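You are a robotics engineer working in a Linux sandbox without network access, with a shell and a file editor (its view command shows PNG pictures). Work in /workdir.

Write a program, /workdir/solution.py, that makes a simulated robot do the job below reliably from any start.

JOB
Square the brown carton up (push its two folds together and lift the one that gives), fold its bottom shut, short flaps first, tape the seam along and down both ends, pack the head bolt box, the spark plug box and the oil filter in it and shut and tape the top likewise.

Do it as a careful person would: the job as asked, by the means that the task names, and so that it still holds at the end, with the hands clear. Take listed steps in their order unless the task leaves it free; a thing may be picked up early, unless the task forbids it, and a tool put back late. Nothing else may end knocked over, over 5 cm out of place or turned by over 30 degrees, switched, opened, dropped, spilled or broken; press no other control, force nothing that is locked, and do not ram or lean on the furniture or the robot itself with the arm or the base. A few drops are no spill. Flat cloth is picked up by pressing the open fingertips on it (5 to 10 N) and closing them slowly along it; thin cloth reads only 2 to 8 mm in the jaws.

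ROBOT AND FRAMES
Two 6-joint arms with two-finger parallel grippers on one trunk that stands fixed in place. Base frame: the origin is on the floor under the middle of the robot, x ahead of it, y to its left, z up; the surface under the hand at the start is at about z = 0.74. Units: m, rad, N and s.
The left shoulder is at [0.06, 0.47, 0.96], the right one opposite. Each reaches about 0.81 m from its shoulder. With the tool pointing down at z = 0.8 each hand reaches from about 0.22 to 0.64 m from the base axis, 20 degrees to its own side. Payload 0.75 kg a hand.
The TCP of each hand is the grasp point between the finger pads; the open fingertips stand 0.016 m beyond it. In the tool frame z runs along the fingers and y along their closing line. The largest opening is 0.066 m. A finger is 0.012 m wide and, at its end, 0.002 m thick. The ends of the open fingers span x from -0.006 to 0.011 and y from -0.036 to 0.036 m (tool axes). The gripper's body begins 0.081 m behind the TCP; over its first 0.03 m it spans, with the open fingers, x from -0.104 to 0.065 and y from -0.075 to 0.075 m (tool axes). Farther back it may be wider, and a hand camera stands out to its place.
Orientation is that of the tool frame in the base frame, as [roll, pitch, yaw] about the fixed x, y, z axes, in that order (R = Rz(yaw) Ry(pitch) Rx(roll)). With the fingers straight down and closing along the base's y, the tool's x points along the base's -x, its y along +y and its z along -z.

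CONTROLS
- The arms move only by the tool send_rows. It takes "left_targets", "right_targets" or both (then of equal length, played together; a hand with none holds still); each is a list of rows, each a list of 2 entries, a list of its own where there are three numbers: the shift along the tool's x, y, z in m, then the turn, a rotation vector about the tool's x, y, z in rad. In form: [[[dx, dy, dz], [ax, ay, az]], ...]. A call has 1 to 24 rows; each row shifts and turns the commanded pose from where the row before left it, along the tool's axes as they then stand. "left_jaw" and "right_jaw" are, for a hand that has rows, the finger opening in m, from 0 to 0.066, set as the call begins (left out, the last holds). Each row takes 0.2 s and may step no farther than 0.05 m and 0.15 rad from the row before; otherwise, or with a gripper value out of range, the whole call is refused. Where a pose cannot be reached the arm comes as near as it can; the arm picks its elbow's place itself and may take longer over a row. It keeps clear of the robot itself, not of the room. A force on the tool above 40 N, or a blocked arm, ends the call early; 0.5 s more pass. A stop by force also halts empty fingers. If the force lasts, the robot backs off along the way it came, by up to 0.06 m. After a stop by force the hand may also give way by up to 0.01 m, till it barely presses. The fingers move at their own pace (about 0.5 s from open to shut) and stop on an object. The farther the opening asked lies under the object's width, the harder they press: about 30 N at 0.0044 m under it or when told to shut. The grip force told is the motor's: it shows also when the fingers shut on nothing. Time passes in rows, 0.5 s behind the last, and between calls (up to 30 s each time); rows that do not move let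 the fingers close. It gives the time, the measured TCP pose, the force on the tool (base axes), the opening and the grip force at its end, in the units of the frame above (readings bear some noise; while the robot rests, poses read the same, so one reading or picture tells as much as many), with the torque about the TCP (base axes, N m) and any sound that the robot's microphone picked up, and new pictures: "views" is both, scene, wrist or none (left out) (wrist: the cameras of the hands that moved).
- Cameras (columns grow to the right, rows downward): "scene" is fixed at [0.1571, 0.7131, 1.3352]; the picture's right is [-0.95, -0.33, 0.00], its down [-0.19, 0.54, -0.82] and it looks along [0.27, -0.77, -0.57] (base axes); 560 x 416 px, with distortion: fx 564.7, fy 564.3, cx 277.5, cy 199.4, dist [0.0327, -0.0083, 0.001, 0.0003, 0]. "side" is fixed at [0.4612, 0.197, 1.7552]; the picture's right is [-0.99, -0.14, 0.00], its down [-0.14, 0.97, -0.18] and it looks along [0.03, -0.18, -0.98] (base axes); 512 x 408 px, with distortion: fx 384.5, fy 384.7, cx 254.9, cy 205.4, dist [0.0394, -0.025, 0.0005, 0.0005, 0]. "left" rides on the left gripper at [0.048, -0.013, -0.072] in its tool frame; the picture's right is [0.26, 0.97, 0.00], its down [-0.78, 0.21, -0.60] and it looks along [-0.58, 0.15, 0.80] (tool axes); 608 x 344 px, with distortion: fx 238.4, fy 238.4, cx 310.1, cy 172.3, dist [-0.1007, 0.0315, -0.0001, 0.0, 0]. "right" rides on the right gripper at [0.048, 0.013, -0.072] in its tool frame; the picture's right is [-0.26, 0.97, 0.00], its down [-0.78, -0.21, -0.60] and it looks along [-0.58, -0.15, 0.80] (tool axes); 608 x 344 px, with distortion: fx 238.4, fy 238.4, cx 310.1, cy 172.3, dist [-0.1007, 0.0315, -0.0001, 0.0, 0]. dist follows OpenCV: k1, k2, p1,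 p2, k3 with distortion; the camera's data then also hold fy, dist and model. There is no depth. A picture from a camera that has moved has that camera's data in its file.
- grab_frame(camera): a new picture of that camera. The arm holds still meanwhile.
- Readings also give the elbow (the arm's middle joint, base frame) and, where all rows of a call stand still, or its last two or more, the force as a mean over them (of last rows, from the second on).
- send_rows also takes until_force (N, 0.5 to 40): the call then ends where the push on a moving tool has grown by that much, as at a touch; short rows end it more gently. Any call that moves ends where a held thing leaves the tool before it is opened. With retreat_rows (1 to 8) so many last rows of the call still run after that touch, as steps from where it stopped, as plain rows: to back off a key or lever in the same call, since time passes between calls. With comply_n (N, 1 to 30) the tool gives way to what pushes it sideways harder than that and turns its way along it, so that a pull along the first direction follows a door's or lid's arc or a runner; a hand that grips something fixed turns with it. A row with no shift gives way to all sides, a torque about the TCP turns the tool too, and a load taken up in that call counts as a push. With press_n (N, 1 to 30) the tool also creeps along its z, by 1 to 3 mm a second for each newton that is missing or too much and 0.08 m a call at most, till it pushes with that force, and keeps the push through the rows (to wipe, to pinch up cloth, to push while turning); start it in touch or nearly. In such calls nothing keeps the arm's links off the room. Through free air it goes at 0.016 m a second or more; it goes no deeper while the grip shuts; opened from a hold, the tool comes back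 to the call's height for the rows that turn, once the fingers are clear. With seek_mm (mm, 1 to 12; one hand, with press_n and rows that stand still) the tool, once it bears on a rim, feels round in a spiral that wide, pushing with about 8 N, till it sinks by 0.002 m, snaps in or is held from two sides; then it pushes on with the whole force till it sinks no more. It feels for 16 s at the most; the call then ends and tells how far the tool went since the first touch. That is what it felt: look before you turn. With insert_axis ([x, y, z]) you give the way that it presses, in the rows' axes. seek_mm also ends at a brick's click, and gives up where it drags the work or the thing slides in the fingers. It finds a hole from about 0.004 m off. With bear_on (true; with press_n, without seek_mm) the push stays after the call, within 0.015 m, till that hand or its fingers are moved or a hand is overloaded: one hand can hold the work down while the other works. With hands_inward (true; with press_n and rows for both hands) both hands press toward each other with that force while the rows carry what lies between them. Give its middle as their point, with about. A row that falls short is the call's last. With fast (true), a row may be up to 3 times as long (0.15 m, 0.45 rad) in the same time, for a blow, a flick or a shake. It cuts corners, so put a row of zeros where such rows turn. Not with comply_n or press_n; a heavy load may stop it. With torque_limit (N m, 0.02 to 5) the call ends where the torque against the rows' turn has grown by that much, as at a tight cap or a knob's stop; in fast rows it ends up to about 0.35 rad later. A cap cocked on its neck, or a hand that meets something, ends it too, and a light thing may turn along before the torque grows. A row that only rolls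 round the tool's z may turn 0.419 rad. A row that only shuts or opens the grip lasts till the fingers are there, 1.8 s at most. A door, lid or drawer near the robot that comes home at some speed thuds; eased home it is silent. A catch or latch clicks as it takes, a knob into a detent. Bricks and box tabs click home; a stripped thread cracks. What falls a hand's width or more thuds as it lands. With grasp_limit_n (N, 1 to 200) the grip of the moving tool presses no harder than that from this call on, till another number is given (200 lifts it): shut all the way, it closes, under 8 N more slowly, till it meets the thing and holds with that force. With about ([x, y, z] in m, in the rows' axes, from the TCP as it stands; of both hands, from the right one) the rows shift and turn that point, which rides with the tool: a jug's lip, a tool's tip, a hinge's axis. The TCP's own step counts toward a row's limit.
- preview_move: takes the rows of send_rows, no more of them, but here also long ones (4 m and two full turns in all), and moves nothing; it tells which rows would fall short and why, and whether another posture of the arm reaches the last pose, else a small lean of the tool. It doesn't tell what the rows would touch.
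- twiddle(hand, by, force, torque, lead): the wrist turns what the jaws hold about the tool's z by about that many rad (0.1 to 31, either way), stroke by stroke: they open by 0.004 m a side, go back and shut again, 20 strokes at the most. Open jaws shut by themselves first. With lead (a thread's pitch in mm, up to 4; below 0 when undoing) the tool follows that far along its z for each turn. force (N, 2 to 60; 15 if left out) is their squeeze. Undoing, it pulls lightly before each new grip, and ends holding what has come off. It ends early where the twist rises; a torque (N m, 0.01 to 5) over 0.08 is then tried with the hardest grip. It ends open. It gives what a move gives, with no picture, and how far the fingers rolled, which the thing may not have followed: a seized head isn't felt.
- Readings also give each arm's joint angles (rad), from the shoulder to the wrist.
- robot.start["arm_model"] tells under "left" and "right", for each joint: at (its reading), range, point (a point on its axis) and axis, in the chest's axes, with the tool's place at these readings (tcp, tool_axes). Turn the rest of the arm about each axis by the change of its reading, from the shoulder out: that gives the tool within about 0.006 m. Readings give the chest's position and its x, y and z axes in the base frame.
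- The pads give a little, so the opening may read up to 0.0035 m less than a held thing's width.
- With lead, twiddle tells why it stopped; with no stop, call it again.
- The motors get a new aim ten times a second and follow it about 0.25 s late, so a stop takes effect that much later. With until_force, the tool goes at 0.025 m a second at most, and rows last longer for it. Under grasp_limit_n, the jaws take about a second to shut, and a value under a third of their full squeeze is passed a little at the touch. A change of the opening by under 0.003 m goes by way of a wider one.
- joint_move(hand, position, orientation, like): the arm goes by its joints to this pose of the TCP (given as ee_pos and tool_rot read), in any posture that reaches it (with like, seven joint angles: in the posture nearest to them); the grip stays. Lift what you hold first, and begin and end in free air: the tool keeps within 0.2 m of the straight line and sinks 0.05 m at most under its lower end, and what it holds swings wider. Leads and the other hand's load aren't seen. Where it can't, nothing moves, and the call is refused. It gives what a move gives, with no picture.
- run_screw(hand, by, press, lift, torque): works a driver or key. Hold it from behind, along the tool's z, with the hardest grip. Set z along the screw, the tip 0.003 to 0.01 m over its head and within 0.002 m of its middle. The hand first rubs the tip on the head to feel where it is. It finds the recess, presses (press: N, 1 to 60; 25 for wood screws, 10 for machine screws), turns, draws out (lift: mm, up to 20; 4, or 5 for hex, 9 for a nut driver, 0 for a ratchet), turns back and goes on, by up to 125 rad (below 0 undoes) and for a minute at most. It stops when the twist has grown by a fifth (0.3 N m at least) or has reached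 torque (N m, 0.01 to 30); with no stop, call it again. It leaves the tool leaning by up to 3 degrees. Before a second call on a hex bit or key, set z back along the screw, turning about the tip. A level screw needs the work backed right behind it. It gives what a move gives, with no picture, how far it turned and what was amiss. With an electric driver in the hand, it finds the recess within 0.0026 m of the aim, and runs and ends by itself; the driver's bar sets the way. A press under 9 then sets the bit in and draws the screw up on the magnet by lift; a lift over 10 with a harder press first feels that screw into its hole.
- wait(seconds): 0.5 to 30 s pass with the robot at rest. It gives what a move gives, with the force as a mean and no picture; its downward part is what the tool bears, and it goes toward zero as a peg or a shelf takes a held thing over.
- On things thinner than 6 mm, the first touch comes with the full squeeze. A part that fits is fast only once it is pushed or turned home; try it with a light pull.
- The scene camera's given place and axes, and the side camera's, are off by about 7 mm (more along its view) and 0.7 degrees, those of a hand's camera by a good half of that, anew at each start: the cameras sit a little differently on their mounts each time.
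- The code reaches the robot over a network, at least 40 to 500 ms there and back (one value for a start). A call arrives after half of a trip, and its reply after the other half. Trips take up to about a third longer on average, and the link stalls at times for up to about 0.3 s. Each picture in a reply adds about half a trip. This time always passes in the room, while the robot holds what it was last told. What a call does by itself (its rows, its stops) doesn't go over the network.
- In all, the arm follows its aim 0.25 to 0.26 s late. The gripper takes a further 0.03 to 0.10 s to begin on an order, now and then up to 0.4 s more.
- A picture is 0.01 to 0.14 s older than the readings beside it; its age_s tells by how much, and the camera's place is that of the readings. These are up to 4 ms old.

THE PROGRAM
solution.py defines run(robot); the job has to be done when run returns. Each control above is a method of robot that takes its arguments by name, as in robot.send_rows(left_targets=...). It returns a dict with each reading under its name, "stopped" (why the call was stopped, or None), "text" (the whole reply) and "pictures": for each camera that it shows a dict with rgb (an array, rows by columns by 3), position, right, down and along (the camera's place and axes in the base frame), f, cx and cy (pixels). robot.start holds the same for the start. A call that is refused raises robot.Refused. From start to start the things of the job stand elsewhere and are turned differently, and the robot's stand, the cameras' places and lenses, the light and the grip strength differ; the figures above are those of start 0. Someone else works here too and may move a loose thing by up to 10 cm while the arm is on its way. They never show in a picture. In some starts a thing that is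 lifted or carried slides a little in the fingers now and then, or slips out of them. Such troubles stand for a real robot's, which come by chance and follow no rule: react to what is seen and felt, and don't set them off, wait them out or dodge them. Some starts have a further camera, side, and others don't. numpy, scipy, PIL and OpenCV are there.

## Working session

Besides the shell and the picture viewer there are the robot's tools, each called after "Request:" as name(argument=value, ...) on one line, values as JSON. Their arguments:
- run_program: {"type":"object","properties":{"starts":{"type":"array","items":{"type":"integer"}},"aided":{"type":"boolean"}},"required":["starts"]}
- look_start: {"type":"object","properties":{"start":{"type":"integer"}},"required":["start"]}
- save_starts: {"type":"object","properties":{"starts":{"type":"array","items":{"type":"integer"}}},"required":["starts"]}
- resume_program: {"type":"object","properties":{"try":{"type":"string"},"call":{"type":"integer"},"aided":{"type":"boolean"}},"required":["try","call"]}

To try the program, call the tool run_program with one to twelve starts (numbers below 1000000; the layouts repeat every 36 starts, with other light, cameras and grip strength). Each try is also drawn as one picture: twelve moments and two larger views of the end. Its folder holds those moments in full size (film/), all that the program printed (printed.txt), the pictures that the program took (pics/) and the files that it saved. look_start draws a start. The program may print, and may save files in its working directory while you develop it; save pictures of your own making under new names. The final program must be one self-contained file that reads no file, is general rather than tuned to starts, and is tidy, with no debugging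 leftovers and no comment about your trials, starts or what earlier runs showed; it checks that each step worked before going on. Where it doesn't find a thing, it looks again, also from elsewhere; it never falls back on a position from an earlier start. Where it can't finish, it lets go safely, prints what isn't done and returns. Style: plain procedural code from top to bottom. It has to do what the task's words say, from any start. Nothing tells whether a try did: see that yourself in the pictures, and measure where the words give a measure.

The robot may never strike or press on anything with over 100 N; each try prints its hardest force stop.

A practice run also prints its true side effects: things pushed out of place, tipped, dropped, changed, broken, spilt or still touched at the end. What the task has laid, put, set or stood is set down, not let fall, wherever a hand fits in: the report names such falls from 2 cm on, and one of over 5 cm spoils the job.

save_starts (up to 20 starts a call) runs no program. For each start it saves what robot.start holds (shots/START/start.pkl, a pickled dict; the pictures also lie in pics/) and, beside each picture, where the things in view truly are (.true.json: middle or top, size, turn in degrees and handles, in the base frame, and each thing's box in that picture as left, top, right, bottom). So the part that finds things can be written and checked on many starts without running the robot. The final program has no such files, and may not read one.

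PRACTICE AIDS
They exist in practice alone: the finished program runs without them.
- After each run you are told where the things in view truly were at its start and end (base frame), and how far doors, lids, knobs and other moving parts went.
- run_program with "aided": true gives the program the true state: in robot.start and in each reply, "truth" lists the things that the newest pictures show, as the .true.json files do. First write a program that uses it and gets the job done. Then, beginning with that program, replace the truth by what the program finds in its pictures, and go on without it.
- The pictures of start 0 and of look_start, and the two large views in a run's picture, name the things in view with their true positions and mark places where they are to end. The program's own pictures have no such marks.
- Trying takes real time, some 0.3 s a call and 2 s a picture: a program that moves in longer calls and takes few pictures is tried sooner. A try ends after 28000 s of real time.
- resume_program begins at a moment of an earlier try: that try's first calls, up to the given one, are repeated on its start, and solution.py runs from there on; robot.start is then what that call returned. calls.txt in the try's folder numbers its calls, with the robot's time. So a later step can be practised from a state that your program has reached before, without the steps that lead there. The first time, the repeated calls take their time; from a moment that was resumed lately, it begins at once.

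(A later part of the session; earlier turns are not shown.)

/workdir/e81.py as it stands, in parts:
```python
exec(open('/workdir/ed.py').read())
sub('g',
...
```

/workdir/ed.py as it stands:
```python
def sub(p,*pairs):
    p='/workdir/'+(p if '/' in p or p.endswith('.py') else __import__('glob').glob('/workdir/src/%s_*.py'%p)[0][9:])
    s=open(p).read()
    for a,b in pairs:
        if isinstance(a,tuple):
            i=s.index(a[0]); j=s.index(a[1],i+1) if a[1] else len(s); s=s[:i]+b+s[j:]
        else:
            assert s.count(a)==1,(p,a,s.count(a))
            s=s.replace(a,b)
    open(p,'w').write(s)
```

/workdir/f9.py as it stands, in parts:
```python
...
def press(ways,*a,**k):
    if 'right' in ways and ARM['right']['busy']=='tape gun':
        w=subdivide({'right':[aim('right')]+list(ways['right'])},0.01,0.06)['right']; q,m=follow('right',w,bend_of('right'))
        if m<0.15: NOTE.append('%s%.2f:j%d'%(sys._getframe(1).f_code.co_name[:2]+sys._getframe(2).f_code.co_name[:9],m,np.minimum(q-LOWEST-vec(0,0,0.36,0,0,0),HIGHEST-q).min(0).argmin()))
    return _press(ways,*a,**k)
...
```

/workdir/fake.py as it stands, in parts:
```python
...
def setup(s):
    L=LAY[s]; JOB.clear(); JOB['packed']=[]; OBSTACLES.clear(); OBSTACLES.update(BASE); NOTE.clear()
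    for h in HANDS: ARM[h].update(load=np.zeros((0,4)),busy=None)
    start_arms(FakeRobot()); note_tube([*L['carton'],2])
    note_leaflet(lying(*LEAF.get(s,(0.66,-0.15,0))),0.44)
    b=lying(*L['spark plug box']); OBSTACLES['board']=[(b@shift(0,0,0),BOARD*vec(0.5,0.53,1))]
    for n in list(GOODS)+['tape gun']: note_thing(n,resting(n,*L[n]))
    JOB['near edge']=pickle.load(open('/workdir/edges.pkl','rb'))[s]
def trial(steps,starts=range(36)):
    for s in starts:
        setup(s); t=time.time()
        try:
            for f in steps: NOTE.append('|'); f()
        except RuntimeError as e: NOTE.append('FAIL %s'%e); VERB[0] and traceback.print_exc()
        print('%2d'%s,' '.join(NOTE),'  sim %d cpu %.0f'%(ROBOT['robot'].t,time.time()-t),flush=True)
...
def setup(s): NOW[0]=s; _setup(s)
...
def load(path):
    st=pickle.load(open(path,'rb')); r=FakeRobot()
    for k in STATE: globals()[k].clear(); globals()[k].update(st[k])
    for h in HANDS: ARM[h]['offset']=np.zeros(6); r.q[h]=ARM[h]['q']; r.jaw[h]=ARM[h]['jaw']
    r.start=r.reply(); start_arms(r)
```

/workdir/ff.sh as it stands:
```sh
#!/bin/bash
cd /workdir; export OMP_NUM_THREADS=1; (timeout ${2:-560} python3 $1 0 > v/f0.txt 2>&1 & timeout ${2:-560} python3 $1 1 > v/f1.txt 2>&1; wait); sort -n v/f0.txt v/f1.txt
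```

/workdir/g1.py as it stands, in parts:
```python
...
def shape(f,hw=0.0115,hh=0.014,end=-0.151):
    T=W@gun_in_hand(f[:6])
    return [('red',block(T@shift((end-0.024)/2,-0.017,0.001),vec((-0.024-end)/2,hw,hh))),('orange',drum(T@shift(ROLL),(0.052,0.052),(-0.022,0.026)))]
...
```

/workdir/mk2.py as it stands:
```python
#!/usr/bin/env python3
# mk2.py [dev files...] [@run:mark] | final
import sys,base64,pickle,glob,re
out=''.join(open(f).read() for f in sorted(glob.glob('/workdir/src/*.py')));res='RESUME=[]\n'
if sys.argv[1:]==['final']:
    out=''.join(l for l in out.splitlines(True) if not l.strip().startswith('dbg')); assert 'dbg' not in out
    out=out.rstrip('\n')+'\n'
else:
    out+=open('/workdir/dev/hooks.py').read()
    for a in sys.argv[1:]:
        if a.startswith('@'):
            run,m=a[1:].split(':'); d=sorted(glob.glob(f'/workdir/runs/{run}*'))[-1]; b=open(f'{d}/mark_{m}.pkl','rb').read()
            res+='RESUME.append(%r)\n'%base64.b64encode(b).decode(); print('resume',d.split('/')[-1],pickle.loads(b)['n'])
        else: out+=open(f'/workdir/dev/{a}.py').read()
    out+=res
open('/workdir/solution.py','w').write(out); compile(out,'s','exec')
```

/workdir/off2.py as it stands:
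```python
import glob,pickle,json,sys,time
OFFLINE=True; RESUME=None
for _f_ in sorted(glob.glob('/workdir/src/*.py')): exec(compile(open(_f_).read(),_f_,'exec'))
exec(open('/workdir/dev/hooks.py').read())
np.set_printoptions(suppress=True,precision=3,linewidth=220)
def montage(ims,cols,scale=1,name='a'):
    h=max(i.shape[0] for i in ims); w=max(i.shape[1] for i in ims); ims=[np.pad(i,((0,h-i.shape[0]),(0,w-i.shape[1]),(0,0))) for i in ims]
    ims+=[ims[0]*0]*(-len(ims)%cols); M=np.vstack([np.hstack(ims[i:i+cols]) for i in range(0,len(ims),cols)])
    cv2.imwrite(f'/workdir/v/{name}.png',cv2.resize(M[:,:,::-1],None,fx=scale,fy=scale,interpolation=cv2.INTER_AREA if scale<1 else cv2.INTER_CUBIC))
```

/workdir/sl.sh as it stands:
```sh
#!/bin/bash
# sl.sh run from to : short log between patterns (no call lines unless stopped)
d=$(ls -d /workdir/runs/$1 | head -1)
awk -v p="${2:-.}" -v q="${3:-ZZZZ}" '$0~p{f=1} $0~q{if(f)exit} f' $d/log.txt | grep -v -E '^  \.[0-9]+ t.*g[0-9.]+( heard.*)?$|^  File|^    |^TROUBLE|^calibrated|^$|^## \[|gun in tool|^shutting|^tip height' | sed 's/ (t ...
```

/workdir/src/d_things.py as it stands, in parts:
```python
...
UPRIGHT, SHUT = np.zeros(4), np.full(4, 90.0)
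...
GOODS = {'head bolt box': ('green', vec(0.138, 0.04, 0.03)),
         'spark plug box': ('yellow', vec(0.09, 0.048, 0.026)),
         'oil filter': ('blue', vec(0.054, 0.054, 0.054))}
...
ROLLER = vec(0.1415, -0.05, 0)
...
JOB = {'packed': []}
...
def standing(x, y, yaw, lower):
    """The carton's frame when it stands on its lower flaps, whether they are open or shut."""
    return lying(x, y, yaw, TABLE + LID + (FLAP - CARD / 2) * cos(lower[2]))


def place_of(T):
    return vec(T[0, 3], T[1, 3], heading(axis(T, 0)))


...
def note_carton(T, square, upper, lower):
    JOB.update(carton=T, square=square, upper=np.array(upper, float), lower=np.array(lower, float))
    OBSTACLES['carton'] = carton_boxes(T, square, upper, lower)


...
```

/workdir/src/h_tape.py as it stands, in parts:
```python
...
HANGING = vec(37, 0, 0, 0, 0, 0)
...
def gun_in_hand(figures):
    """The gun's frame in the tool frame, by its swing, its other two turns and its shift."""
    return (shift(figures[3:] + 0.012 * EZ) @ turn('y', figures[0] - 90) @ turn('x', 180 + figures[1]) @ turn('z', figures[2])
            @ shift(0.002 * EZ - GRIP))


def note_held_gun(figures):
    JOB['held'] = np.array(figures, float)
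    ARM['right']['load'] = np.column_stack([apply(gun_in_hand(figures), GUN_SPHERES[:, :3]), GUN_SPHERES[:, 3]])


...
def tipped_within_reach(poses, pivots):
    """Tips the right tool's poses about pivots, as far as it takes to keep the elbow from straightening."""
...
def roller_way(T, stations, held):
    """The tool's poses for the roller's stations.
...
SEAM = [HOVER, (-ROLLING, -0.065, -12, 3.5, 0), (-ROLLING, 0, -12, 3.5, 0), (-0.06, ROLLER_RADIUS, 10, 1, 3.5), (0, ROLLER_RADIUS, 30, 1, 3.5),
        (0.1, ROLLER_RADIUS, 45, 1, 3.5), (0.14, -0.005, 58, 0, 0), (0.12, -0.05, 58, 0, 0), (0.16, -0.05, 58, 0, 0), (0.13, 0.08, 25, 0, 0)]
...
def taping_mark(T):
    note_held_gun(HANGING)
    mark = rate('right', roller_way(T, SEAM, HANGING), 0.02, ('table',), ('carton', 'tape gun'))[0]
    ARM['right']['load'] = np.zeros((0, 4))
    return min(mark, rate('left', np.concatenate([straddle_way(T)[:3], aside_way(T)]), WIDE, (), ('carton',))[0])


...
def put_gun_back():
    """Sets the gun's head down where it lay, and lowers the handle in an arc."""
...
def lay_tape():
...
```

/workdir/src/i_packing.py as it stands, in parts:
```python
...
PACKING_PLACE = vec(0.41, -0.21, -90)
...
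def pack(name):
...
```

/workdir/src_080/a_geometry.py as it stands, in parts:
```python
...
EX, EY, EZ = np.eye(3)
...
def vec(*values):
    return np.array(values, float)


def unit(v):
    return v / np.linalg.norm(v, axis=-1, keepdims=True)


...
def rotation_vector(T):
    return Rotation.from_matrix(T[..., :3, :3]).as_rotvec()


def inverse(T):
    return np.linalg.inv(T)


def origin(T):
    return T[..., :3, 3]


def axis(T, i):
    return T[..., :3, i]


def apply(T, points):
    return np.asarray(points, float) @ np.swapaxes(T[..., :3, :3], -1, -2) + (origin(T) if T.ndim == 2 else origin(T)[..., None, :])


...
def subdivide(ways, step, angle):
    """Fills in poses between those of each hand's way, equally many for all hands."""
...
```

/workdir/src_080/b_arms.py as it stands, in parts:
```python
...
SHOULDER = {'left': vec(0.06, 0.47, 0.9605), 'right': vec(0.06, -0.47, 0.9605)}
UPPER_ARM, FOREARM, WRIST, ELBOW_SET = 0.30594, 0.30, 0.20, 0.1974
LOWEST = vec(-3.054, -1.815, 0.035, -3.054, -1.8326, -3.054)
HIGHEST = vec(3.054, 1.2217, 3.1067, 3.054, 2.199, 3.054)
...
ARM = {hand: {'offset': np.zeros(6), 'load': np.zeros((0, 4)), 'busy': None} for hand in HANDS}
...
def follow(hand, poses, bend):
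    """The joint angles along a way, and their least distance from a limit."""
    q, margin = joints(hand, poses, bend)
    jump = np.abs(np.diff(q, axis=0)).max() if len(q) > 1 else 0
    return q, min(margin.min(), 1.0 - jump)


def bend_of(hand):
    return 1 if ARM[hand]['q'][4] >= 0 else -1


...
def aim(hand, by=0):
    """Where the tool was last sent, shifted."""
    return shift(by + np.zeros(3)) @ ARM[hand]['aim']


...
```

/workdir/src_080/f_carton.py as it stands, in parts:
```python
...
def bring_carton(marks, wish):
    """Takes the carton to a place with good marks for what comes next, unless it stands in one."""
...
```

```bash
cd /workdir; for d in runs/080_*; do echo -n "$(basename $d | cut -c5-12): "; NB=1 W=200 ./sl.sh $(basename $d) 'MARK s0' | grep -E '^HELD|MARK gun' | awk '/MARK/{printf " |"; next}{gsub(/\[/," "); printf " %d", $2}'; echo; done; cat > f8.py <<'EOF'
exec(open('/workdir/fake.py').read())
setup(0)
for pl in ((0.39,-0.17,-42),(0.41,-0.19,-42)):
  T=standing(*pl,SHUT)
  for sw in (37,32,28,24):
    h=HANGING.copy(); h[0]=sw; P=roller_way(T,SEAM,h); d=np.linalg.norm(origin(P)-WRIST*axis(P,2)-SHOULDER['right'],axis=1)
    Q=tipped_within_reach(P,apply(P@gun_in_hand(h),[ROLLER])[:,0]); r=np.degrees(rotation_vector(Q@inverse(P)))@T[:3,:3]
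    print(pl,sw,np.round(d*1000).astype(int),'roll',np.round(r[:,0]).astype(int),'lean',np.round(r[:,1]).astype(int),'yaw',np.round(r[:,2]).astype(int))
EOF
python3 f8.py
```

```text
start36:  | 31 27 29 19 | 34 32 29 | 30 27 22 | 33 30 27 | 34 32 28
start37:  | 48 45 49 43 | 47 43 43 | 46 43 43 | 46 43 39 | 45 45 46 | 46 46 44
start38:  | 29 27 22 | 31 27 28 28 28 28
start39:  | 39 37 36 31 | 39 39 39 | 38 35 36 29
start40:  | 51 72 56 47 | 50 65 52 43 | 48 44 42 | 48 45 40 | 49 46 41 | 49 45 42 | 47 43 40
start45:  | 43 47 48 44
start48:  | 38 36 36 31 | 43 40 36 | 42 38 34 | 43 43 41 | 43 43 46 38
start53:  | 26 27 22 | 30 27 29 15
start57:  | 39 40 39 32 | 40 40 42 | 42 42 42
start59:  | 41 38 43 40 | 41 40 42 30
start64:  | 38 46 38 32
start66:  | 44 48 47 42 | 40 34 30 | 42 36 36 | 45 40 40 | 41 35 34
(0.39, -0.17, -42) 37 [515 483 514 443 434 495 547 522 554 526] roll [0 0 0 0 0 0 0 0 0 0] lean [0 0 0 0 0 0 0 0 0 0] yaw [0 0 0 0 0 0 0 0 0 0]
(0.39, -0.17, -42) 32 [531 500 531 461 452 512 564 539 571 544] roll [0 0 0 0 0 0 0 0 0 0] lean [0 0 0 0 0 0 0 0 0 0] yaw [0 0 0 0 0 0 0 0 0 0]
(0.39, -0.17, -42) 28 [544 513 544 475 467 526 577 553 584 557] roll [0 0 0 0 0 0 0 0 0 0] lean [0 0 0 0 0 0 0 0 0 0] yaw [0 0 0 0 0 0 0 0 0 0]
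(0.39, -0.17, -42) 24 [556 526 557 489 481 539 590 566 597 571] roll [0 0 0 0 0 0 0 0 0 0] lean [0 0 0 0 0 0 0 0 0 0] yaw [0 0 0 0 0 0 0 0 0 0]
(0.41, -0.19, -42) 37 [533 500 530 448 426 476 524 500 531 514] roll [0 0 0 0 0 0 0 0 0 0] lean [0 0 0 0 0 0 0 0 0 0] yaw [0 0 0 0 0 0 0 0 0 0]
(0.41, -0.19, -42) 32 [548 516 547 465 444 494 541 517 548 531] roll [0 0 0 0 0 0 0 0 0 0] lean [0 0 0 0 0 0 0 0 0 0] yaw [0 0 0 0 0 0 0 0 0 0]
(0.41, -0.19, -42) 28 [560 529 560 479 459 508 555 531 561 545] roll [0 0 0 0 0 0 0 0 0 0] lean [0 0 0 0 0 0 0 0 0 0] yaw [0 0 0 0 0 0 0 0 0 0]
(0.41, -0.19, -42) 24 [572 542 573 493 473 522 568 544 574 558] roll [0 0 0 0 0 0 0 0 0 0] lean [0 0 0 0 0 0 0 0 0 0] yaw [0 0 0 0 0 0 0 0 0 0]
```

```bash
cd /workdir; python3 - <<'EOF'
exec(open('/workdir/ed.py').read())
sub('h',("0.597","0.592"))
EOF
./mk2.py; cat > f8.py <<'EOF'
exec(open('/workdir/fake.py').read())
for run in ('38','53','36'):
  for m in ('gun3','gun9'):
    try: load(glob.glob('/workdir/runs/080_start%s*/mark_%s.pkl'%(run,m))[0])
    except IndexError: continue
    T=JOB['carton']; print(run,m,np.round(place_of(T),3),JOB['near edge'],taping_mark(T))
    for sw in (37,28,24):
      h=HANGING.copy(); h[0]=sw; P=roller_way(T,SEAM,h); d=np.linalg.norm(origin(P)-WRIST*axis(P,2)-SHOULDER['right'],axis=1)
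      Q=tipped_within_reach(P,apply(P@gun_in_hand(h),[ROLLER])[:,0]); r=np.degrees(rotation_vector(Q@inverse(P)))@T[:3,:3]
      print(sw,np.round(d*1000).astype(int),'roll',np.round(r[:,0]).astype(int),'lean',np.round(r[:,1]).astype(int),'yaw',np.round(r[:,2]).astype(int))
EOF
python3 f8.py;  NB=1 W=200 ./sl.sh 080_start53 'MARK s0' | grep -E '^HELD' | cut -c1-100;  NB=1 W=200 ./sl.sh 080_start38 'MARK s0' | grep -E '^HELD' | cut -c1-100
```

```text
38 gun3 [  0.392  -0.149 -40.451] 0.20276345199311113 1
37 [563 529 566 506 494 541 577 548 578 586] roll [0 0 0 0 0 0 0 0 0 0] lean [0 0 0 0 0 0 0 0 0 0] yaw [0 0 0 0 0 0 0 0 0 0]
28 [591 559 596 538 526 572 608 579 609 617] roll [0 0 1 0 0 0 1 0 1 4] lean [0 0 0 0 0 0 1 0 1 1] yaw [0 0 0 0 0 0 2 0 2 2]
24 [604 572 609 551 540 585 621 592 622 630] roll [2 0 2 0 0 0 3 0 3 6] lean [-1  0 -1  0  0  0  1  0  1  1] yaw [-1  0 -1  0  0  0  4  0  4  2]
53 gun3 [  0.389  -0.175 -41.239] 0.2577499201678226 1
37 [556 521 559 495 478 524 559 530 560 572] roll [0 0 0 0 0 0 0 0 0 0] lean [0 0 0 0 0 0 0 0 0 0] yaw [0 0 0 0 0 0 0 0 0 0]
28 [584 551 589 526 510 555 590 560 591 602] roll [0 0 0 0 0 0 0 0 0 2] lean [0 0 0 0 0 0 0 0 0 0] yaw [0 0 0 0 0 0 0 0 0 1]
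24 [596 564 601 539 524 568 603 574 603 615] roll [1 0 1 0 0 0 1 0 1 4] lean [0 0 0 0 0 0 0 0 1 1] yaw [ 0  0 -1  0  0  0  2  0  2  2]
36 gun3 [  0.343  -0.17  -33.193] 0.2582775572108532 0.6069708998854044
37 [550 514 552 478 452 493 526 495 526 547] roll [0 0 0 0 0 0 0 0 0 0] lean [0 0 0 0 0 0 0 0 0 0] yaw [0 0 0 0 0 0 0 0 0 0]
28 [577 543 581 508 484 523 556 526 556 577] roll [0 0 0 0 0 0 0 0 0 0] lean [0 0 0 0 0 0 0 0 0 0] yaw [0 0 0 0 0 0 0 0 0 0]
24 [589 555 593 521 497 536 569 539 569 589] roll [0 0 0 0 0 0 0 0 0 0] lean [0 0 0 0 0 0 0 0 0 0] yaw [0 0 0 0 0 0 0 0 0 0]
36 gun9 [  0.358  -0.219 -33.741] 0.2582775572108532 0.19282516948535805
37 [522 486 517 413 371 412 458 431 464 461] roll [0 0 0 0 0 0 0 0 0 0] lean [0 0 0 0 0 0 0 0 0 0] yaw [0 0 0 0 0 0 0 0 0 0]
28 [546 513 544 442 403 444 488 462 493 491] roll [0 0 0 0 0 0 0 0 0 0] lean [0 0 0 0 0 0 0 0 0 0] yaw [0 0 0 0 0 0 0 0 0 0]
24 [557 524 556 455 417 457 500 474 506 504] roll [0 0 0 0 0 0 0 0 0 0] lean [0 0 0 0 0 0 0 0 0 0] yaw [0 0 0 0 0 0 0 0 0 0]
HELD [26.785 2.577 -0.163 2.034 -1.484 0.773] [0.193 0.261 0.072 0.209 0.074 0.173] 0.6677 1
HELD [27.099 2.962 5.726 0.827 -1.967 4.92 ] [0.325 0.533 0.088 0.373 0.188 0.197] 0.6145 1
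HELD [22.412 0.949 -0.241 1.982 -0.487 6.393] [0.353 0.545 0.103 0.433 0.205 0.46 ] 0.5551 3
HELD [30.125 0.753 -0.309 -3.528 -1.536 1.162] [0.25 0.537 0.07 0.288 0.179 0.188] 0.6448 1
HELD [27.072 -4.514 -7.83 -0.213 -0.785 4.488] [0.778 0.91 0.247 1.055 0.597 0.846] 0.7692 1
HELD [29.189 -5.957 -7.322 -1.747 -0.476 5.803] [0.545 0.755 0.219 0.941 0.52 0.702] 0.7073 1
HELD [15.112 2.259 -0.482 -4.161 -0.924 5.464] [0.391 0.464 0.15 0.61 0.233 0.475] 0.5357 5
HELD [29.137 2.89 -0.393 0.31 0.298 -2.753] [0.193 0.297 0.083 0.227 0.097 0.168] 0.6564 1
HELD [27.504 -0.13 4.052 1.651 -0.341 -3.094] [0.553 0.559 0.189 0.792 0.244 0.578] 0.5294 5
HELD [22.432 5.796 -0.048 2.72 -1.857 1.145] [0.306 0.373 0.118 0.389 0.157 0.336] 0.5619 1
HELD [31.395 3.446 -0.243 3.52 0.645 1.312] [0.223 0.31 0.085 0.273 0.095 0.222] 0.7065 1
HELD [27.82 -4.334 -7.444 5.455 1.011 1.968] [0.484 0.856 0.201 0.669 0.433 0.402] 0.6131 1
HELD [28.376 -5.504 -7.405 4.769 1.178 2.711] [0.548 0.813 0.189 0.728 0.447 0.703] 0.6316 1
HELD [28.512 -5.254 -7.374 4.664 1.175 2.83 ] [0.527 0.794 0.193 0.722 0.435 0.675] 0.6159 1
HELD [28.746 -5.404 -7.272 4.476 1.295 2.959] [0.547 0.836 0.188 0.715 0.43 0.687] 0.625 1
HELD [28.284 -5.49 -7.327 4.961 1.515 2.492] [0.535 0.837 0.188 0.718 0.452 0.69 ] 0.5985 1
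```

```bash
cd /workdir; for s in 53 38; do NB=1 W=170 ./sl.sh 080_start$s 'MARK gun3' | grep -E '^(!!|TAPE|MARK|HELD|gun left| \.[0-9])' | cut -c1-170 | head -16; done; cat tl.sh
```

```text
MARK gun3 245 real 748 s cpu 18
HELD [26.785 2.577 -0.163 2.034 -1.484 0.773] [0.193 0.261 0.072 0.209 0.074 0.173] 0.6677 1
!! the right arm cannot follow its way
HELD [27.099 2.962 5.726 0.827 -1.967 4.92 ] [0.325 0.533 0.088 0.373 0.188 0.197] 0.6145 1
HELD [22.412 0.949 -0.241 1.982 -0.487 6.393] [0.353 0.545 0.103 0.433 0.205 0.46 ] 0.5551 3
gun left [ 0.008 -0. 2.271]
MARK longs3 310 real 900 s cpu 24
MARK gun3 329 real 953 s cpu 25
HELD [30.125 0.753 -0.309 -3.528 -1.536 1.162] [0.25 0.537 0.07 0.288 0.179 0.188] 0.6448 1
HELD [27.072 -4.514 -7.83 -0.213 -0.785 4.488] [0.778 0.91 0.247 1.055 0.597 0.846] 0.7692 1
!! the right arm cannot follow its way
HELD [29.189 -5.957 -7.322 -1.747 -0.476 5.803] [0.545 0.755 0.219 0.941 0.52 0.702] 0.7073 1
HELD [15.112 2.259 -0.482 -4.161 -0.924 5.464] [0.391 0.464 0.15 0.61 0.233 0.475] 0.5357 5
gun left [ 0.005 -0.002 -0.145]
 .426 t738 l [ 0.307 -0.103 0.921] e[ 4 -2 13] r[-1 -1 0] F[ 1 -8 5] g60.0 r [ 0.475 -0.249 0.923] e[ 0 1 15] r[ 1 -1 0] F[-4 -1 -2] g65.2 stopped in row 1 (right hand): 
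!! a move was cut short: stopped in row 1 (right hand): the force on the tool passed its limit at 40 N
MARK gun3 250 real 782 s cpu 30
HELD [29.137 2.89 -0.393 0.31 0.298 -2.753] [0.193 0.297 0.083 0.227 0.097 0.168] 0.6564 1
!! the right arm cannot follow its way
HELD [27.504 -0.13 4.052 1.651 -0.341 -3.094] [0.553 0.559 0.189 0.792 0.244 0.578] 0.5294 5
HELD [22.432 5.796 -0.048 2.72 -1.857 1.145] [0.306 0.373 0.118 0.389 0.157 0.336] 0.5619 1
gun left [ 0.005 0.002 12.562]
MARK longs3 313 real 977 s cpu 34
MARK gun3 328 real 1020 s cpu 34
HELD [31.395 3.446 -0.243 3.52 0.645 1.312] [0.223 0.31 0.085 0.273 0.095 0.222] 0.7065 1
HELD [27.82 -4.334 -7.444 5.455 1.011 1.968] [0.484 0.856 0.201 0.669 0.433 0.402] 0.6131 1
!! the right arm cannot follow its way
HELD [28.376 -5.504 -7.405 4.769 1.178 2.711] [0.548 0.813 0.189 0.728 0.447 0.703] 0.6316 1
!! the right arm cannot follow its way
HELD [28.512 -5.254 -7.374 4.664 1.175 2.83 ] [0.527 0.794 0.193 0.722 0.435 0.675] 0.6159 1
!! the right arm cannot follow its way
HELD [28.746 -5.404 -7.272 4.476 1.295 2.959] [0.547 0.836 0.188 0.715 0.43 0.687] 0.625 1
#!/bin/bash
# compact tape log of the newest (or given) run
d=$(ls -d /workdir/runs/$1* | tail -1); echo $d
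python3 - $d <<'P'
import sys,re
tag='';heard='';F=''
for l in open(sys.argv[1]+'/log.txt'):
    l=l.rstrip()
    if l.startswith('  .'):
        m=re.search(r'heard: ([a-z, ]*)',l); heard+=(m.group(1).replace('rip','r').replace(', ','') if m else ''); F=' '.join(re.findall(r'[lr](?= \[)|F\[[^]]*\]|g[\d.]+',l)); F=re.sub(r' +',' ',F)
        if 'stopped' in l: print(l[-120:])
    elif l.startswith('## '):
        m=re.match(r'## (\[.*?\]|\S+) \((.*?)\) (\S+) .*',l); tag=re.sub(r' +',' ',m.group(1)).replace('. ',' ') if m else l[:30]; c=(m.group(2)[:-6]+' '+m.group(3)+' '+' '.join(re.findall(r'[bf][BT]=\d\d+',l))) if m else ''
        if not tag.startswith('['): print(tag,c)
    elif 'gun in tool' in l:
        m=re.search(r'roller true (\[.*?\]) model (\[.*?\]) lean (\S+) model (\S+)',l); f=lambda s:re.sub(r' +',' ',s.replace('.',''))
        if m: print('%-26s true %-15s model %-15s lean %s/%s %-4s %s | %s'%(tag,f(m.group(1)),f(m.group(2)),m.group(3),m.group(4),heard,F,c)); heard=''
    elif not l.startswith(('  File','    ','Traceback')): print(l[:170])
P
```

```bash
cd /workdir; cat > f8.py <<'EOF'
exec(open('/workdir/fake.py').read())
_press=press
def press(ways,*a,**k):
    if 'right' in ways and ARM['right']['busy']=='tape gun':
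        w=subdivide({'right':[aim('right')]+list(ways['right'])},0.01,0.06)['right']; q,m=follow('right',w,bend_of('right'))
        if m<0.15: NOTE.append('%s%.2f:j%d'%(sys._getframe(1).f_code.co_name[:2]+sys._getframe(2).f_code.co_name[:9],m,np.minimum(q-LOWEST-vec(0,0,0.36,0,0,0),HIGHEST-q).min(0).argmin()))
    return _press(ways,*a,**k)
for run in ('38','53'):
  for h in ([27.8,-4.3,-7.4,.005,.001,.002],[27,3,5.7,0,-.002,.005],[22,5,0,0,0,0]):
    load(glob.glob('/workdir/runs/080_start%s*/mark_gun3.pkl'%run)[0]); NOTE.clear()
    def measure_held_gun(*a): note_held_gun(h); return True
    try: lay_tape(); put_gun_back()
    except RuntimeError as e: NOTE.append('FAIL %s'%e)
    print(run,h,NOTE)
EOF
python3 f8.py; cat > f7.py <<'EOF'
exec(open('/workdir/fake.py').read())
_mp=move_part
def move_part(name,hand,plan):
    w=plan['way']; d=origin(w[3])-origin(w[2]); ax=unit(axis(w[2],1)*vec(1,1,0))
    NOTE.append('[%s %s drag %d/%d r%.2f]'%(name[:2],hand[0],1000*np.cross(EZ,ax)@d,1000*ax@d,np.linalg.norm((origin(w[3])-SHOULDER[hand])[:2]))); _mp(name,hand,plan)
def packall():
    for n in GOODS: pack(n)
def a():
    JOB.pop('tube',None); note_carton(standing(max(0.41,JOB['near edge']+0.06),-0.21,-90,SHUT),90,[0,0,-60,0],SHUT)
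trial([a,lambda:bring_carton([packing_mark],PACKING_PLACE),packall],list(range(36))[int(sys.argv[1])::2])
EOF
./ff.sh f7.py 500 | sed -E 's/@[^ ]* m[^ ]* n[0-9]*//g; s/>[-0-9.,]*//g; s/ +/ /g' | cut -c1-260
```

```text
38 [27.8, -4.3, -7.4, 0.005, 0.001, 0.002] ['1.0', 'low0.4,-15,0.00', 'glput_gun_b0.12:j5', 'glput_gun_b0.12:j5', 'pu<module>0.12:j5']
38 [27, 3, 5.7, 0, -0.002, 0.005] ['1.0', 'low0.5,15,0.00', 'glput_gun_b0.15:j5', 'glput_gun_b0.15:j5', 'pu<module>0.15:j5']
38 [22, 5, 0, 0, 0, 0] ['1.0', 'low0.4,12,0.00', 'glput_gun_b0.11:j5', 'glput_gun_b0.11:j5', 'pu<module>0.11:j5']
53 [27.8, -4.3, -7.4, 0.005, 0.001, 0.002] ['1.0', 'low0.7,0,0.08']
53 [27, 3, 5.7, 0, -0.002, 0.005] ['1.0', 'low0.9,6,0.00']
53 [22, 5, 0, 0, 0, 0] ['1.0', 'low0.7,0,0.04']
 0 | | | [he l drag 0/0 r0.53] 1.0 [he r drag 0/0 r0.55] 0.2 [sp l drag 0/0 r0.45] 1.0 [sp r drag 0/0 r0.55] 0.3 [oi l drag 0/0 r0.37] 1.0 [oi r drag 0/0 r0.55] 0.3 sim 231 cpu 6
 1 | | | [he l drag 0/0 r0.53] 1.0 [he r drag 0/0 r0.55] 0.2 [sp l drag 0/0 r0.51] 1.0 [sp r drag 0/0 r0.55] 0.3 [oi l drag 0/0 r0.50] 1.0 [oi r drag 0/0 r0.55] 0.3 sim 231 cpu 6
 2 | | | [he l drag 0/0 r0.41] 1.0 [he r drag 0/0 r0.55] 0.2 [sp l drag 0/0 r0.42] 1.0 [sp r drag 0/0 r0.55] 0.3 [oi l drag 0/0 r0.44] 1.0 [oi r drag 0/0 r0.55] 0.3 sim 231 cpu 6
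 3 | | | [he l drag 80/0 r0.57] 0.5 [he r drag 0/0 r0.56] 0.2 [sp l drag 0/0 r0.56] 0.8 [sp r drag 0/0 r0.54] 0.3 [oi l drag 0/0 r0.49] 1.0 [oi r drag 0/0 r0.54] 0.3 sim 243 cpu 7
 4 | | | [he l drag -169/-9 r0.57] 0.3 [he r drag 0/0 r0.56] 0.2 [sp l drag 0/19 r0.57] 0.4 [sp r drag 0/0 r0.56] 0.3 [oi l drag 0/0 r0.52] 1.0 [oi r drag 0/0 r0.56] 0.3 sim 252 cpu 6
 5 | | | [he l drag -20/0 r0.57] 0.9 [he r drag 0/0 r0.56] 0.2 [sp l drag 0/0 r0.62] 1.0 [sp r drag 0/0 r0.56] 0.3 [oi l drag 50/0 r0.61] 0.6 [oi r drag 0/0 r0.56] 0.3 sim 243 cpu 6
 6 | | | [he l drag 0/0 r0.43] 0.9 [he r drag 0/0 r0.54] 0.2 [sp l drag 0/0 r0.45] 0.9 [sp r drag 0/0 r0.53] 0.3 [oi l drag 0/0 r0.47] 1.0 [oi r drag 0/0 r0.55] 0.3 sim 227 cpu 7
 7 | | | [he l drag 0/0 r0.41] 1.0 [he r drag 0/0 r0.55] 0.2 [sp l drag 0/0 r0.49] 1.0 [sp r drag 0/0 r0.55] 0.3 [oi l drag 0/0 r0.56] 1.0 [oi r drag 0/0 r0.55] 0.3 sim 228 cpu 6
 8 | | | [he l drag 0/-20 r0.56] 0.6 [he r drag 0/0 r0.54] 0.2 [sp l drag 0/0 r0.50] 1.0 [sp r drag 0/0 r0.55] 0.3 [oi l drag 0/0 r0.42] 1.0 [oi r drag 0/0 r0.55] 0.3 sim 246 cpu 8
 9 | | 0.7/1.0 | [he l drag -130/0 r0.57] 0.4 [he r drag 0/0 r0.56] 0.2 [sp l drag 0/0 r0.62] 0.7 [sp r drag 0/0 r0.56] 0.3 [oi l drag 0/0 r0.58] 1.0 [oi r drag 0/0 r0.56] 0.3 sim 284 cpu 13
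10 | | | [he l drag 0/0 r0.45] 1.0 [he r drag 0/0 r0.56] 0.2 [sp l drag 0/0 r0.52] 1.0 [sp r drag 0/0 r0.54] 0.3 [oi l drag 0/0 r0.59] 1.0 [oi r drag 0/0 r0.54] 0.3 sim 228 cpu 7
11 | | | [he l drag 0/0 r0.56] 1.0 [he r drag 0/0 r0.56] 0.2 [sp l drag 0/0 r0.53] 0.7 [sp r drag 0/0 r0.54] 0.3 [oi l drag 0/0 r0.51] 1.0 [oi r drag 0/0 r0.55] 0.3 sim 238 cpu 6
12 | | | [he l drag 0/0 r0.50] 0.9 [he r drag 0/0 r0.55] 0.2 [sp l drag 0/0 r0.53] 0.7 [sp r drag 0/0 r0.55] 0.3 [oi l drag 0/0 r0.56] 1.0 [oi r drag 0/0 r0.54] 0.3 sim 214 cpu 6
13 | | | [he l drag 0/0 r0.49] 1.0 [he r drag 0/0 r0.55] 0.2 [sp l drag 0/0 r0.42] 1.0 [sp r drag 0/0 r0.55] 0.3 [oi l drag 0/0 r0.34] 1.0 [oi r drag 0/0 r0.55] 0.3 sim 229 cpu 6
14 | | | [he l drag 0/0 r0.47] 1.0 [he r drag 0/0 r0.55] 0.2 [sp l drag 0/0 r0.52] 1.0 [sp r drag 0/0 r0.55] 0.3 [oi l drag 0/0 r0.58] 1.0 [oi r drag 0/0 r0.55] 0.3 sim 232 cpu 6
15 | | | [he l drag 0/0 r0.50] 1.0 [he r drag 0/0 r0.54] 0.2 [sp l drag 0/0 r0.52] 1.0 [sp r drag 0/0 r0.55] 0.3 [oi l drag 0/0 r0.53] 1.0 [oi r drag 0/0 r0.55] 0.3 sim 229 cpu 6
16 | | | [he l drag 0/0 r0.43] 1.0 [he r drag 0/0 r0.55] 0.2 [sp l drag 0/0 r0.50] 1.0 [sp r drag 0/0 r0.55] 0.3 [oi l drag 0/0 r0.57] 1.0 [oi r drag 0/0 r0.55] 0.3 sim 224 cpu 7
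17 | | | [he l drag 30/0 r0.57] 1.0 [he r drag 0/0 r0.54] 0.2 [sp l drag 0/0 r0.54] 1.0 [sp r drag 0/0 r0.55] 0.3 [oi l drag 0/0 r0.50] 1.0 [oi r drag 0/0 r0.55] 0.3 sim 230 cpu 7
18 | | | [he l drag 0/0 r0.42] 1.0 [he r drag 0/0 r0.56] 0.2 [sp l drag 0/0 r0.49] 1.0 [sp r drag 0/0 r0.54] 0.3 [oi l drag 0/0 r0.57] 1.0 [oi r drag 0/0 r0.54] 0.3 sim 228 cpu 6
19 | | | [he l drag 0/0 r0.57] 1.0 [he r drag 0/0 r0.55] 0.2 [sp l drag 0/0 r0.55] 1.0 [sp r drag 0/0 r0.55] 0.3 [oi l drag 0/0 r0.56] 1.0 [oi r drag 0/0 r0.55] 0.3 sim 232 cpu 7
20 | | | [he l drag 0/0 r0.54] 1.0 [he r drag 0/0 r0.55] 0.2 [sp l drag 0/0 r0.48] 1.0 [sp r drag 0/0 r0.55] 0.3 [oi l drag 0/0 r0.43] 1.0 [oi r drag 0/0 r0.55] 0.3 sim 223 cpu 6
21 | | | [he l drag 0/0 r0.54] 1.0 [he r drag 0/0 r0.56] 0.2 [sp l drag 0/0 r0.60] 1.0 [sp r drag 0/0 r0.54] 0.3 [oi l drag -49/0 r0.62] 0.3 [oi r drag 0/0 r0.53] 0.3 sim 247 cpu 6
22 | | | [he l drag 0/0 r0.49] 1.0 [he r drag 0/0 r0.55] 0.2 [sp l drag 0/0 r0.42] 1.0 [sp r drag 0/0 r0.55] 0.3 [oi l drag 0/0 r0.33] 1.0 [oi r drag 0/0 r0.55] 0.3 sim 236 cpu 7
23 | | | [he l drag 0/0 r0.43] 1.0 [he r drag 0/0 r0.56] 0.2 [sp l drag 0/0 r0.50] 1.0 [sp r drag 0/0 r0.54] 0.3 [oi r drag 10/0 r0.61] 0.3 sim 180 cpu 3
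24 | | | [he l drag 0/0 r0.49] 1.0 [he r drag 0/0 r0.56] 0.2 [sp l drag 0/0 r0.43] 1.0 [sp r drag 0/0 r0.55] 0.3 [oi l drag 0/0 r0.36] 1.0 [oi r drag 0/0 r0.54] 0.3 sim 234 cpu 6
25 | | | [he l drag 40/0 r0.57] 0.9 [he r drag 0/0 r0.56] 0.2 [sp l drag 0/0 r0.53] 1.0 [sp r drag 0/0 r0.54] 0.3 [oi l drag 0/0 r0.47] 1.0 [oi r drag 0/0 r0.54] 0.3 sim 231 cpu 7
26 | | | [he l drag 0/0 r0.41] 1.0 [he r drag 0/0 r0.56] 0.2 [sp l drag 0/0 r0.49] 1.0 [sp r drag 0/0 r0.54] 0.3 [oi l drag 0/0 r0.56] 1.0 [oi r drag 0/0 r0.55] 0.3 sim 226 cpu 6
27 | | | [he l drag 10/0 r0.57] 1.0 [he r drag 0/0 r0.56] 0.2 [sp l drag 0/0 r0.52] 1.0 [sp r drag 0/0 r0.54] 0.3 [oi l drag 0/0 r0.45] 1.0 [oi r drag 0/0 r0.54] 0.3 sim 245 cpu 7
28 | | | [he l drag 109/0 r0.57] 0.6 [he r drag 0/0 r0.56] 0.2 [sp l drag 0/0 r0.63] 0.9 [sp r drag 0/0 r0.56] 0.3 [oi l drag 0/0 r0.61] 1.0 [oi r drag 0/0 r0.55] 0.3 sim 238 cpu 7
29 | | | [he l drag 0/0 r0.45] 1.0 [he r drag 0/0 r0.55] 0.2 [sp l drag 0/0 r0.47] 1.0 [sp r drag 0/0 r0.55] 0.3 [oi l drag 0/0 r0.51] 1.0 [oi r drag 0/0 r0.55] 0.3 sim 225 cpu 7
30 | | | [he l drag 20/0 r0.58] 0.9 [he r drag 0/0 r0.56] 0.2 [sp l drag 0/0 r0.53] 1.0 [sp r drag 0/0 r0.56] 0.3 [oi l drag 0/0 r0.48] 1.0 [oi r drag 0/0 r0.55] 0.3 sim 238 cpu 7
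31 | | | [he l drag 0/0 r0.43] 0.8 [he r drag 0/0 r0.55] 0.2 [sp l drag 0/0 r0.47] 1.0 [sp r drag 0/0 r0.55] 0.3 [oi l drag 0/0 r0.52] 1.0 [oi r drag 0/0 r0.55] 0.3 sim 227 cpu 7
32 | | | [he l drag 10/0 r0.57] 1.0 [he r drag 0/0 r0.55] 0.2 [sp l drag 0/0 r0.52] 1.0 [sp r drag 0/0 r0.55] 0.3 [oi l drag 0/0 r0.46] 1.0 [oi r drag 0/0 r0.55] 0.3 sim 232 cpu 10
33 | | | [he l drag 0/0 r0.46] 0.7 [he r drag 0/0 r0.56] 0.2 [sp l drag 0/0 r0.54] 1.0 [sp r drag 0/0 r0.56] 0.3 [oi l drag 0/0 r0.61] 1.0 [oi r drag 0/0 r0.56] 0.3 sim 224 cpu 7
34 | | | [he l drag 0/0 r0.42] 1.0 [he r drag 0/0 r0.56] 0.2 [sp l drag 0/0 r0.39] 1.0 [sp r drag 0/0 r0.54] 0.3 [oi l drag 0/0 r0.39] 1.0 [oi r drag 0/0 r0.55] 0.3 sim 225 cpu 9
35 | | | [he l drag 0/0 r0.46] 0.4 [he r drag 0/0 r0.52] 0.2 [sp l drag 0/0 r0.48] 1.0 [sp r drag 0/0 r0.54] 0.3 [oi r drag 40/0 r0.61] 0.3 sim 198 cpu 4
```

```bash
cd /workdir; ls runs/080_start59*/film | tail -4; python3 -c "
import cv2,glob,numpy as np
ims=[]
for s in (39,48,59):
    a=cv2.imread(glob.glob('runs/080_start%d*/film.png'%s)[0]); print(a.shape); h=a.shape[0]; ims.append(a[int(h*0.58):])
o=np.vstack(ims); cv2.imwrite('/tmp/v.jpg',cv2.resize(o,None,fx=1100/o.shape[1],fy=1100/o.shape[1],interpolation=cv2.INTER_AREA))"; for s in 39 48 59; do NB=1 W=260 ./sl.sh 080_start$s 'MARK s2' | grep -E '^(TAPE|gun left)'; done
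```

```text
08_1447s.png
09_1566s.png
10_1710s.png
11_1805s.png
(1000, 1280, 3)
(1000, 1280, 3)
(1000, 1280, 3)
gun left [ 0.003 0. 14.985]
TAPE left [0.42 0.39 0.4 0.4 0.4 0.39 0.37 0.37 0.37 0.37 0.37 0.36 0.36 0.35 0.35 0.33 0.33 0.35 0.38 0.37] 0.1768 0
TAPE right [0.16 0.16 0.17 0.15 0.16 0.17 0.39 0.4 0.39 0.4 0.4 0.4 0.4 0.4 0.39 0.4 0.39 0.39 0.39 0.38] 0.1973 1
gun left [ 0.001 -0. 15.437]
gun left [ 0.003 0. 14.747]
TAPE left [0.33 0.33 0.31 0.3 0.31 0.29 0.38 0.37 0.37 0.36 0.36 0.36 0.34 0.34 0.32 0.31 0.31 0.31 0.35 0.32] 0.18 0
TAPE right [0.19 0.19 0.17 0.16 0.17 0.19 0.38 0.38 0.38 0.39 0.39 0.4 0.4 0.4 0.4 0.4 0.4 0.39 0.38 0.38] 0.1999 1
gun left [ 0.005 -0. -0.351]
TAPE left [0.39 0.39 0.38 0.38 0.39 0.38 0.36 0.35 0.36 0.35 0.34 0.34 0.32 0.32 0.3 0.28 0.25 0.23 0.2 0.18] 0.1916 1
TAPE right [0.19 0.19 0.18 0.19 0.19 0.18 0.38 0.37 0.38 0.39 0.38 0.38 0.38 0.38 0.38 0.39 0.39 0.38 0.38 0.38] 0.1959 1
gun left [ 0.005 0.001 -0.511]
gun left [ 0.004 0. -0.503]
gun left [ 0.006 -0.001 -1.145]
TAPE left [0.28 0.27 0.24 0.24 0.22 0.2 0.37 0.36 0.37 0.37 0.36 0.36 0.34 0.33 0.31 0.3 0.29 0.34 0.31 0.28] 0.177 0
TAPE right [0.21 0.21 0.21 0.21 0.21 0.22 0.39 0.38 0.38 0.38 0.39 0.38 0.38 0.38 0.39 0.38 0.38 0.38 0.37 0.37] 0.1965 1
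gun left [ 0.006 -0.001 5.294]
TAPE left [0.41 0.41 0.41 0.42 0.42 0.42 0.38 0.37 0.37 0.38 0.36 0.36 0.36 0.35 0.34 0.32 0.32 0.37 0.38 0.35] 0.1873 0
TAPE right [0.22 0.22 0.22 0.23 0.23 0.24 0.36 0.4 0.4 0.39 0.4 0.39 0.4 0.4 0.4 0.39 0.38 0.38 0.37 0.37] 0.2061 1
gun left [ 0.004 -0.001 -0.947]
TAPE left [0.36 0.35 0.36 0.34 0.33 0.33 0.38 0.37 0.37 0.37 0.37 0.37 0.35 0.34 0.32 0.31 0.31 0.29 0.34 0.32] 0.1911 0
TAPE right [0.24 0.21 0.21 0.21 0.21 0.21 0.34 0.33 0.35 0.35 0.34 0.35 0.35 0.36 0.36 0.36 0.36 0.35 0.36 0.35] 0.2059 1
```

View /tmp/v.jpg

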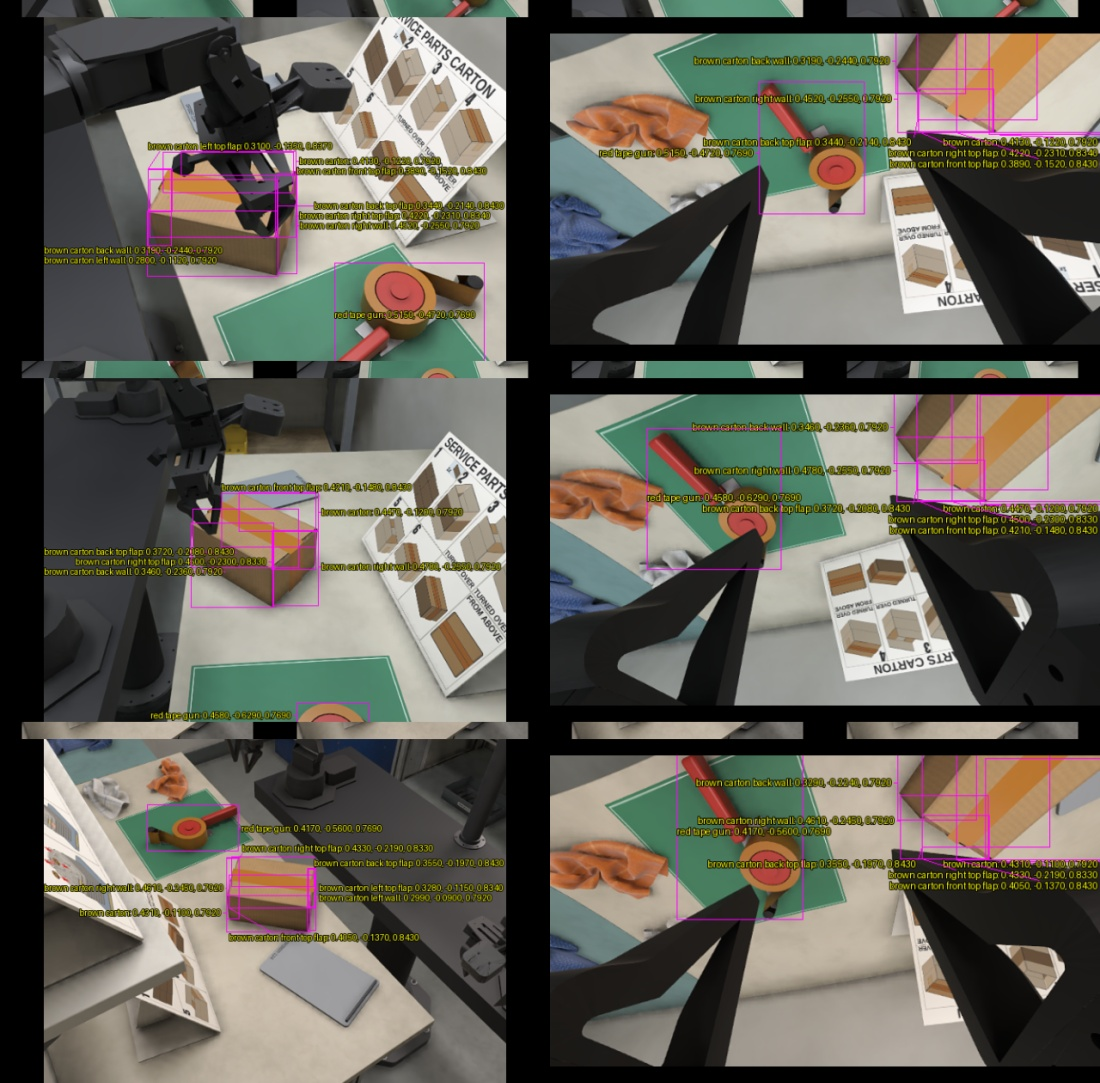

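```bash
cd /workdir; ./mk2.py
```

```text
(no output)
```

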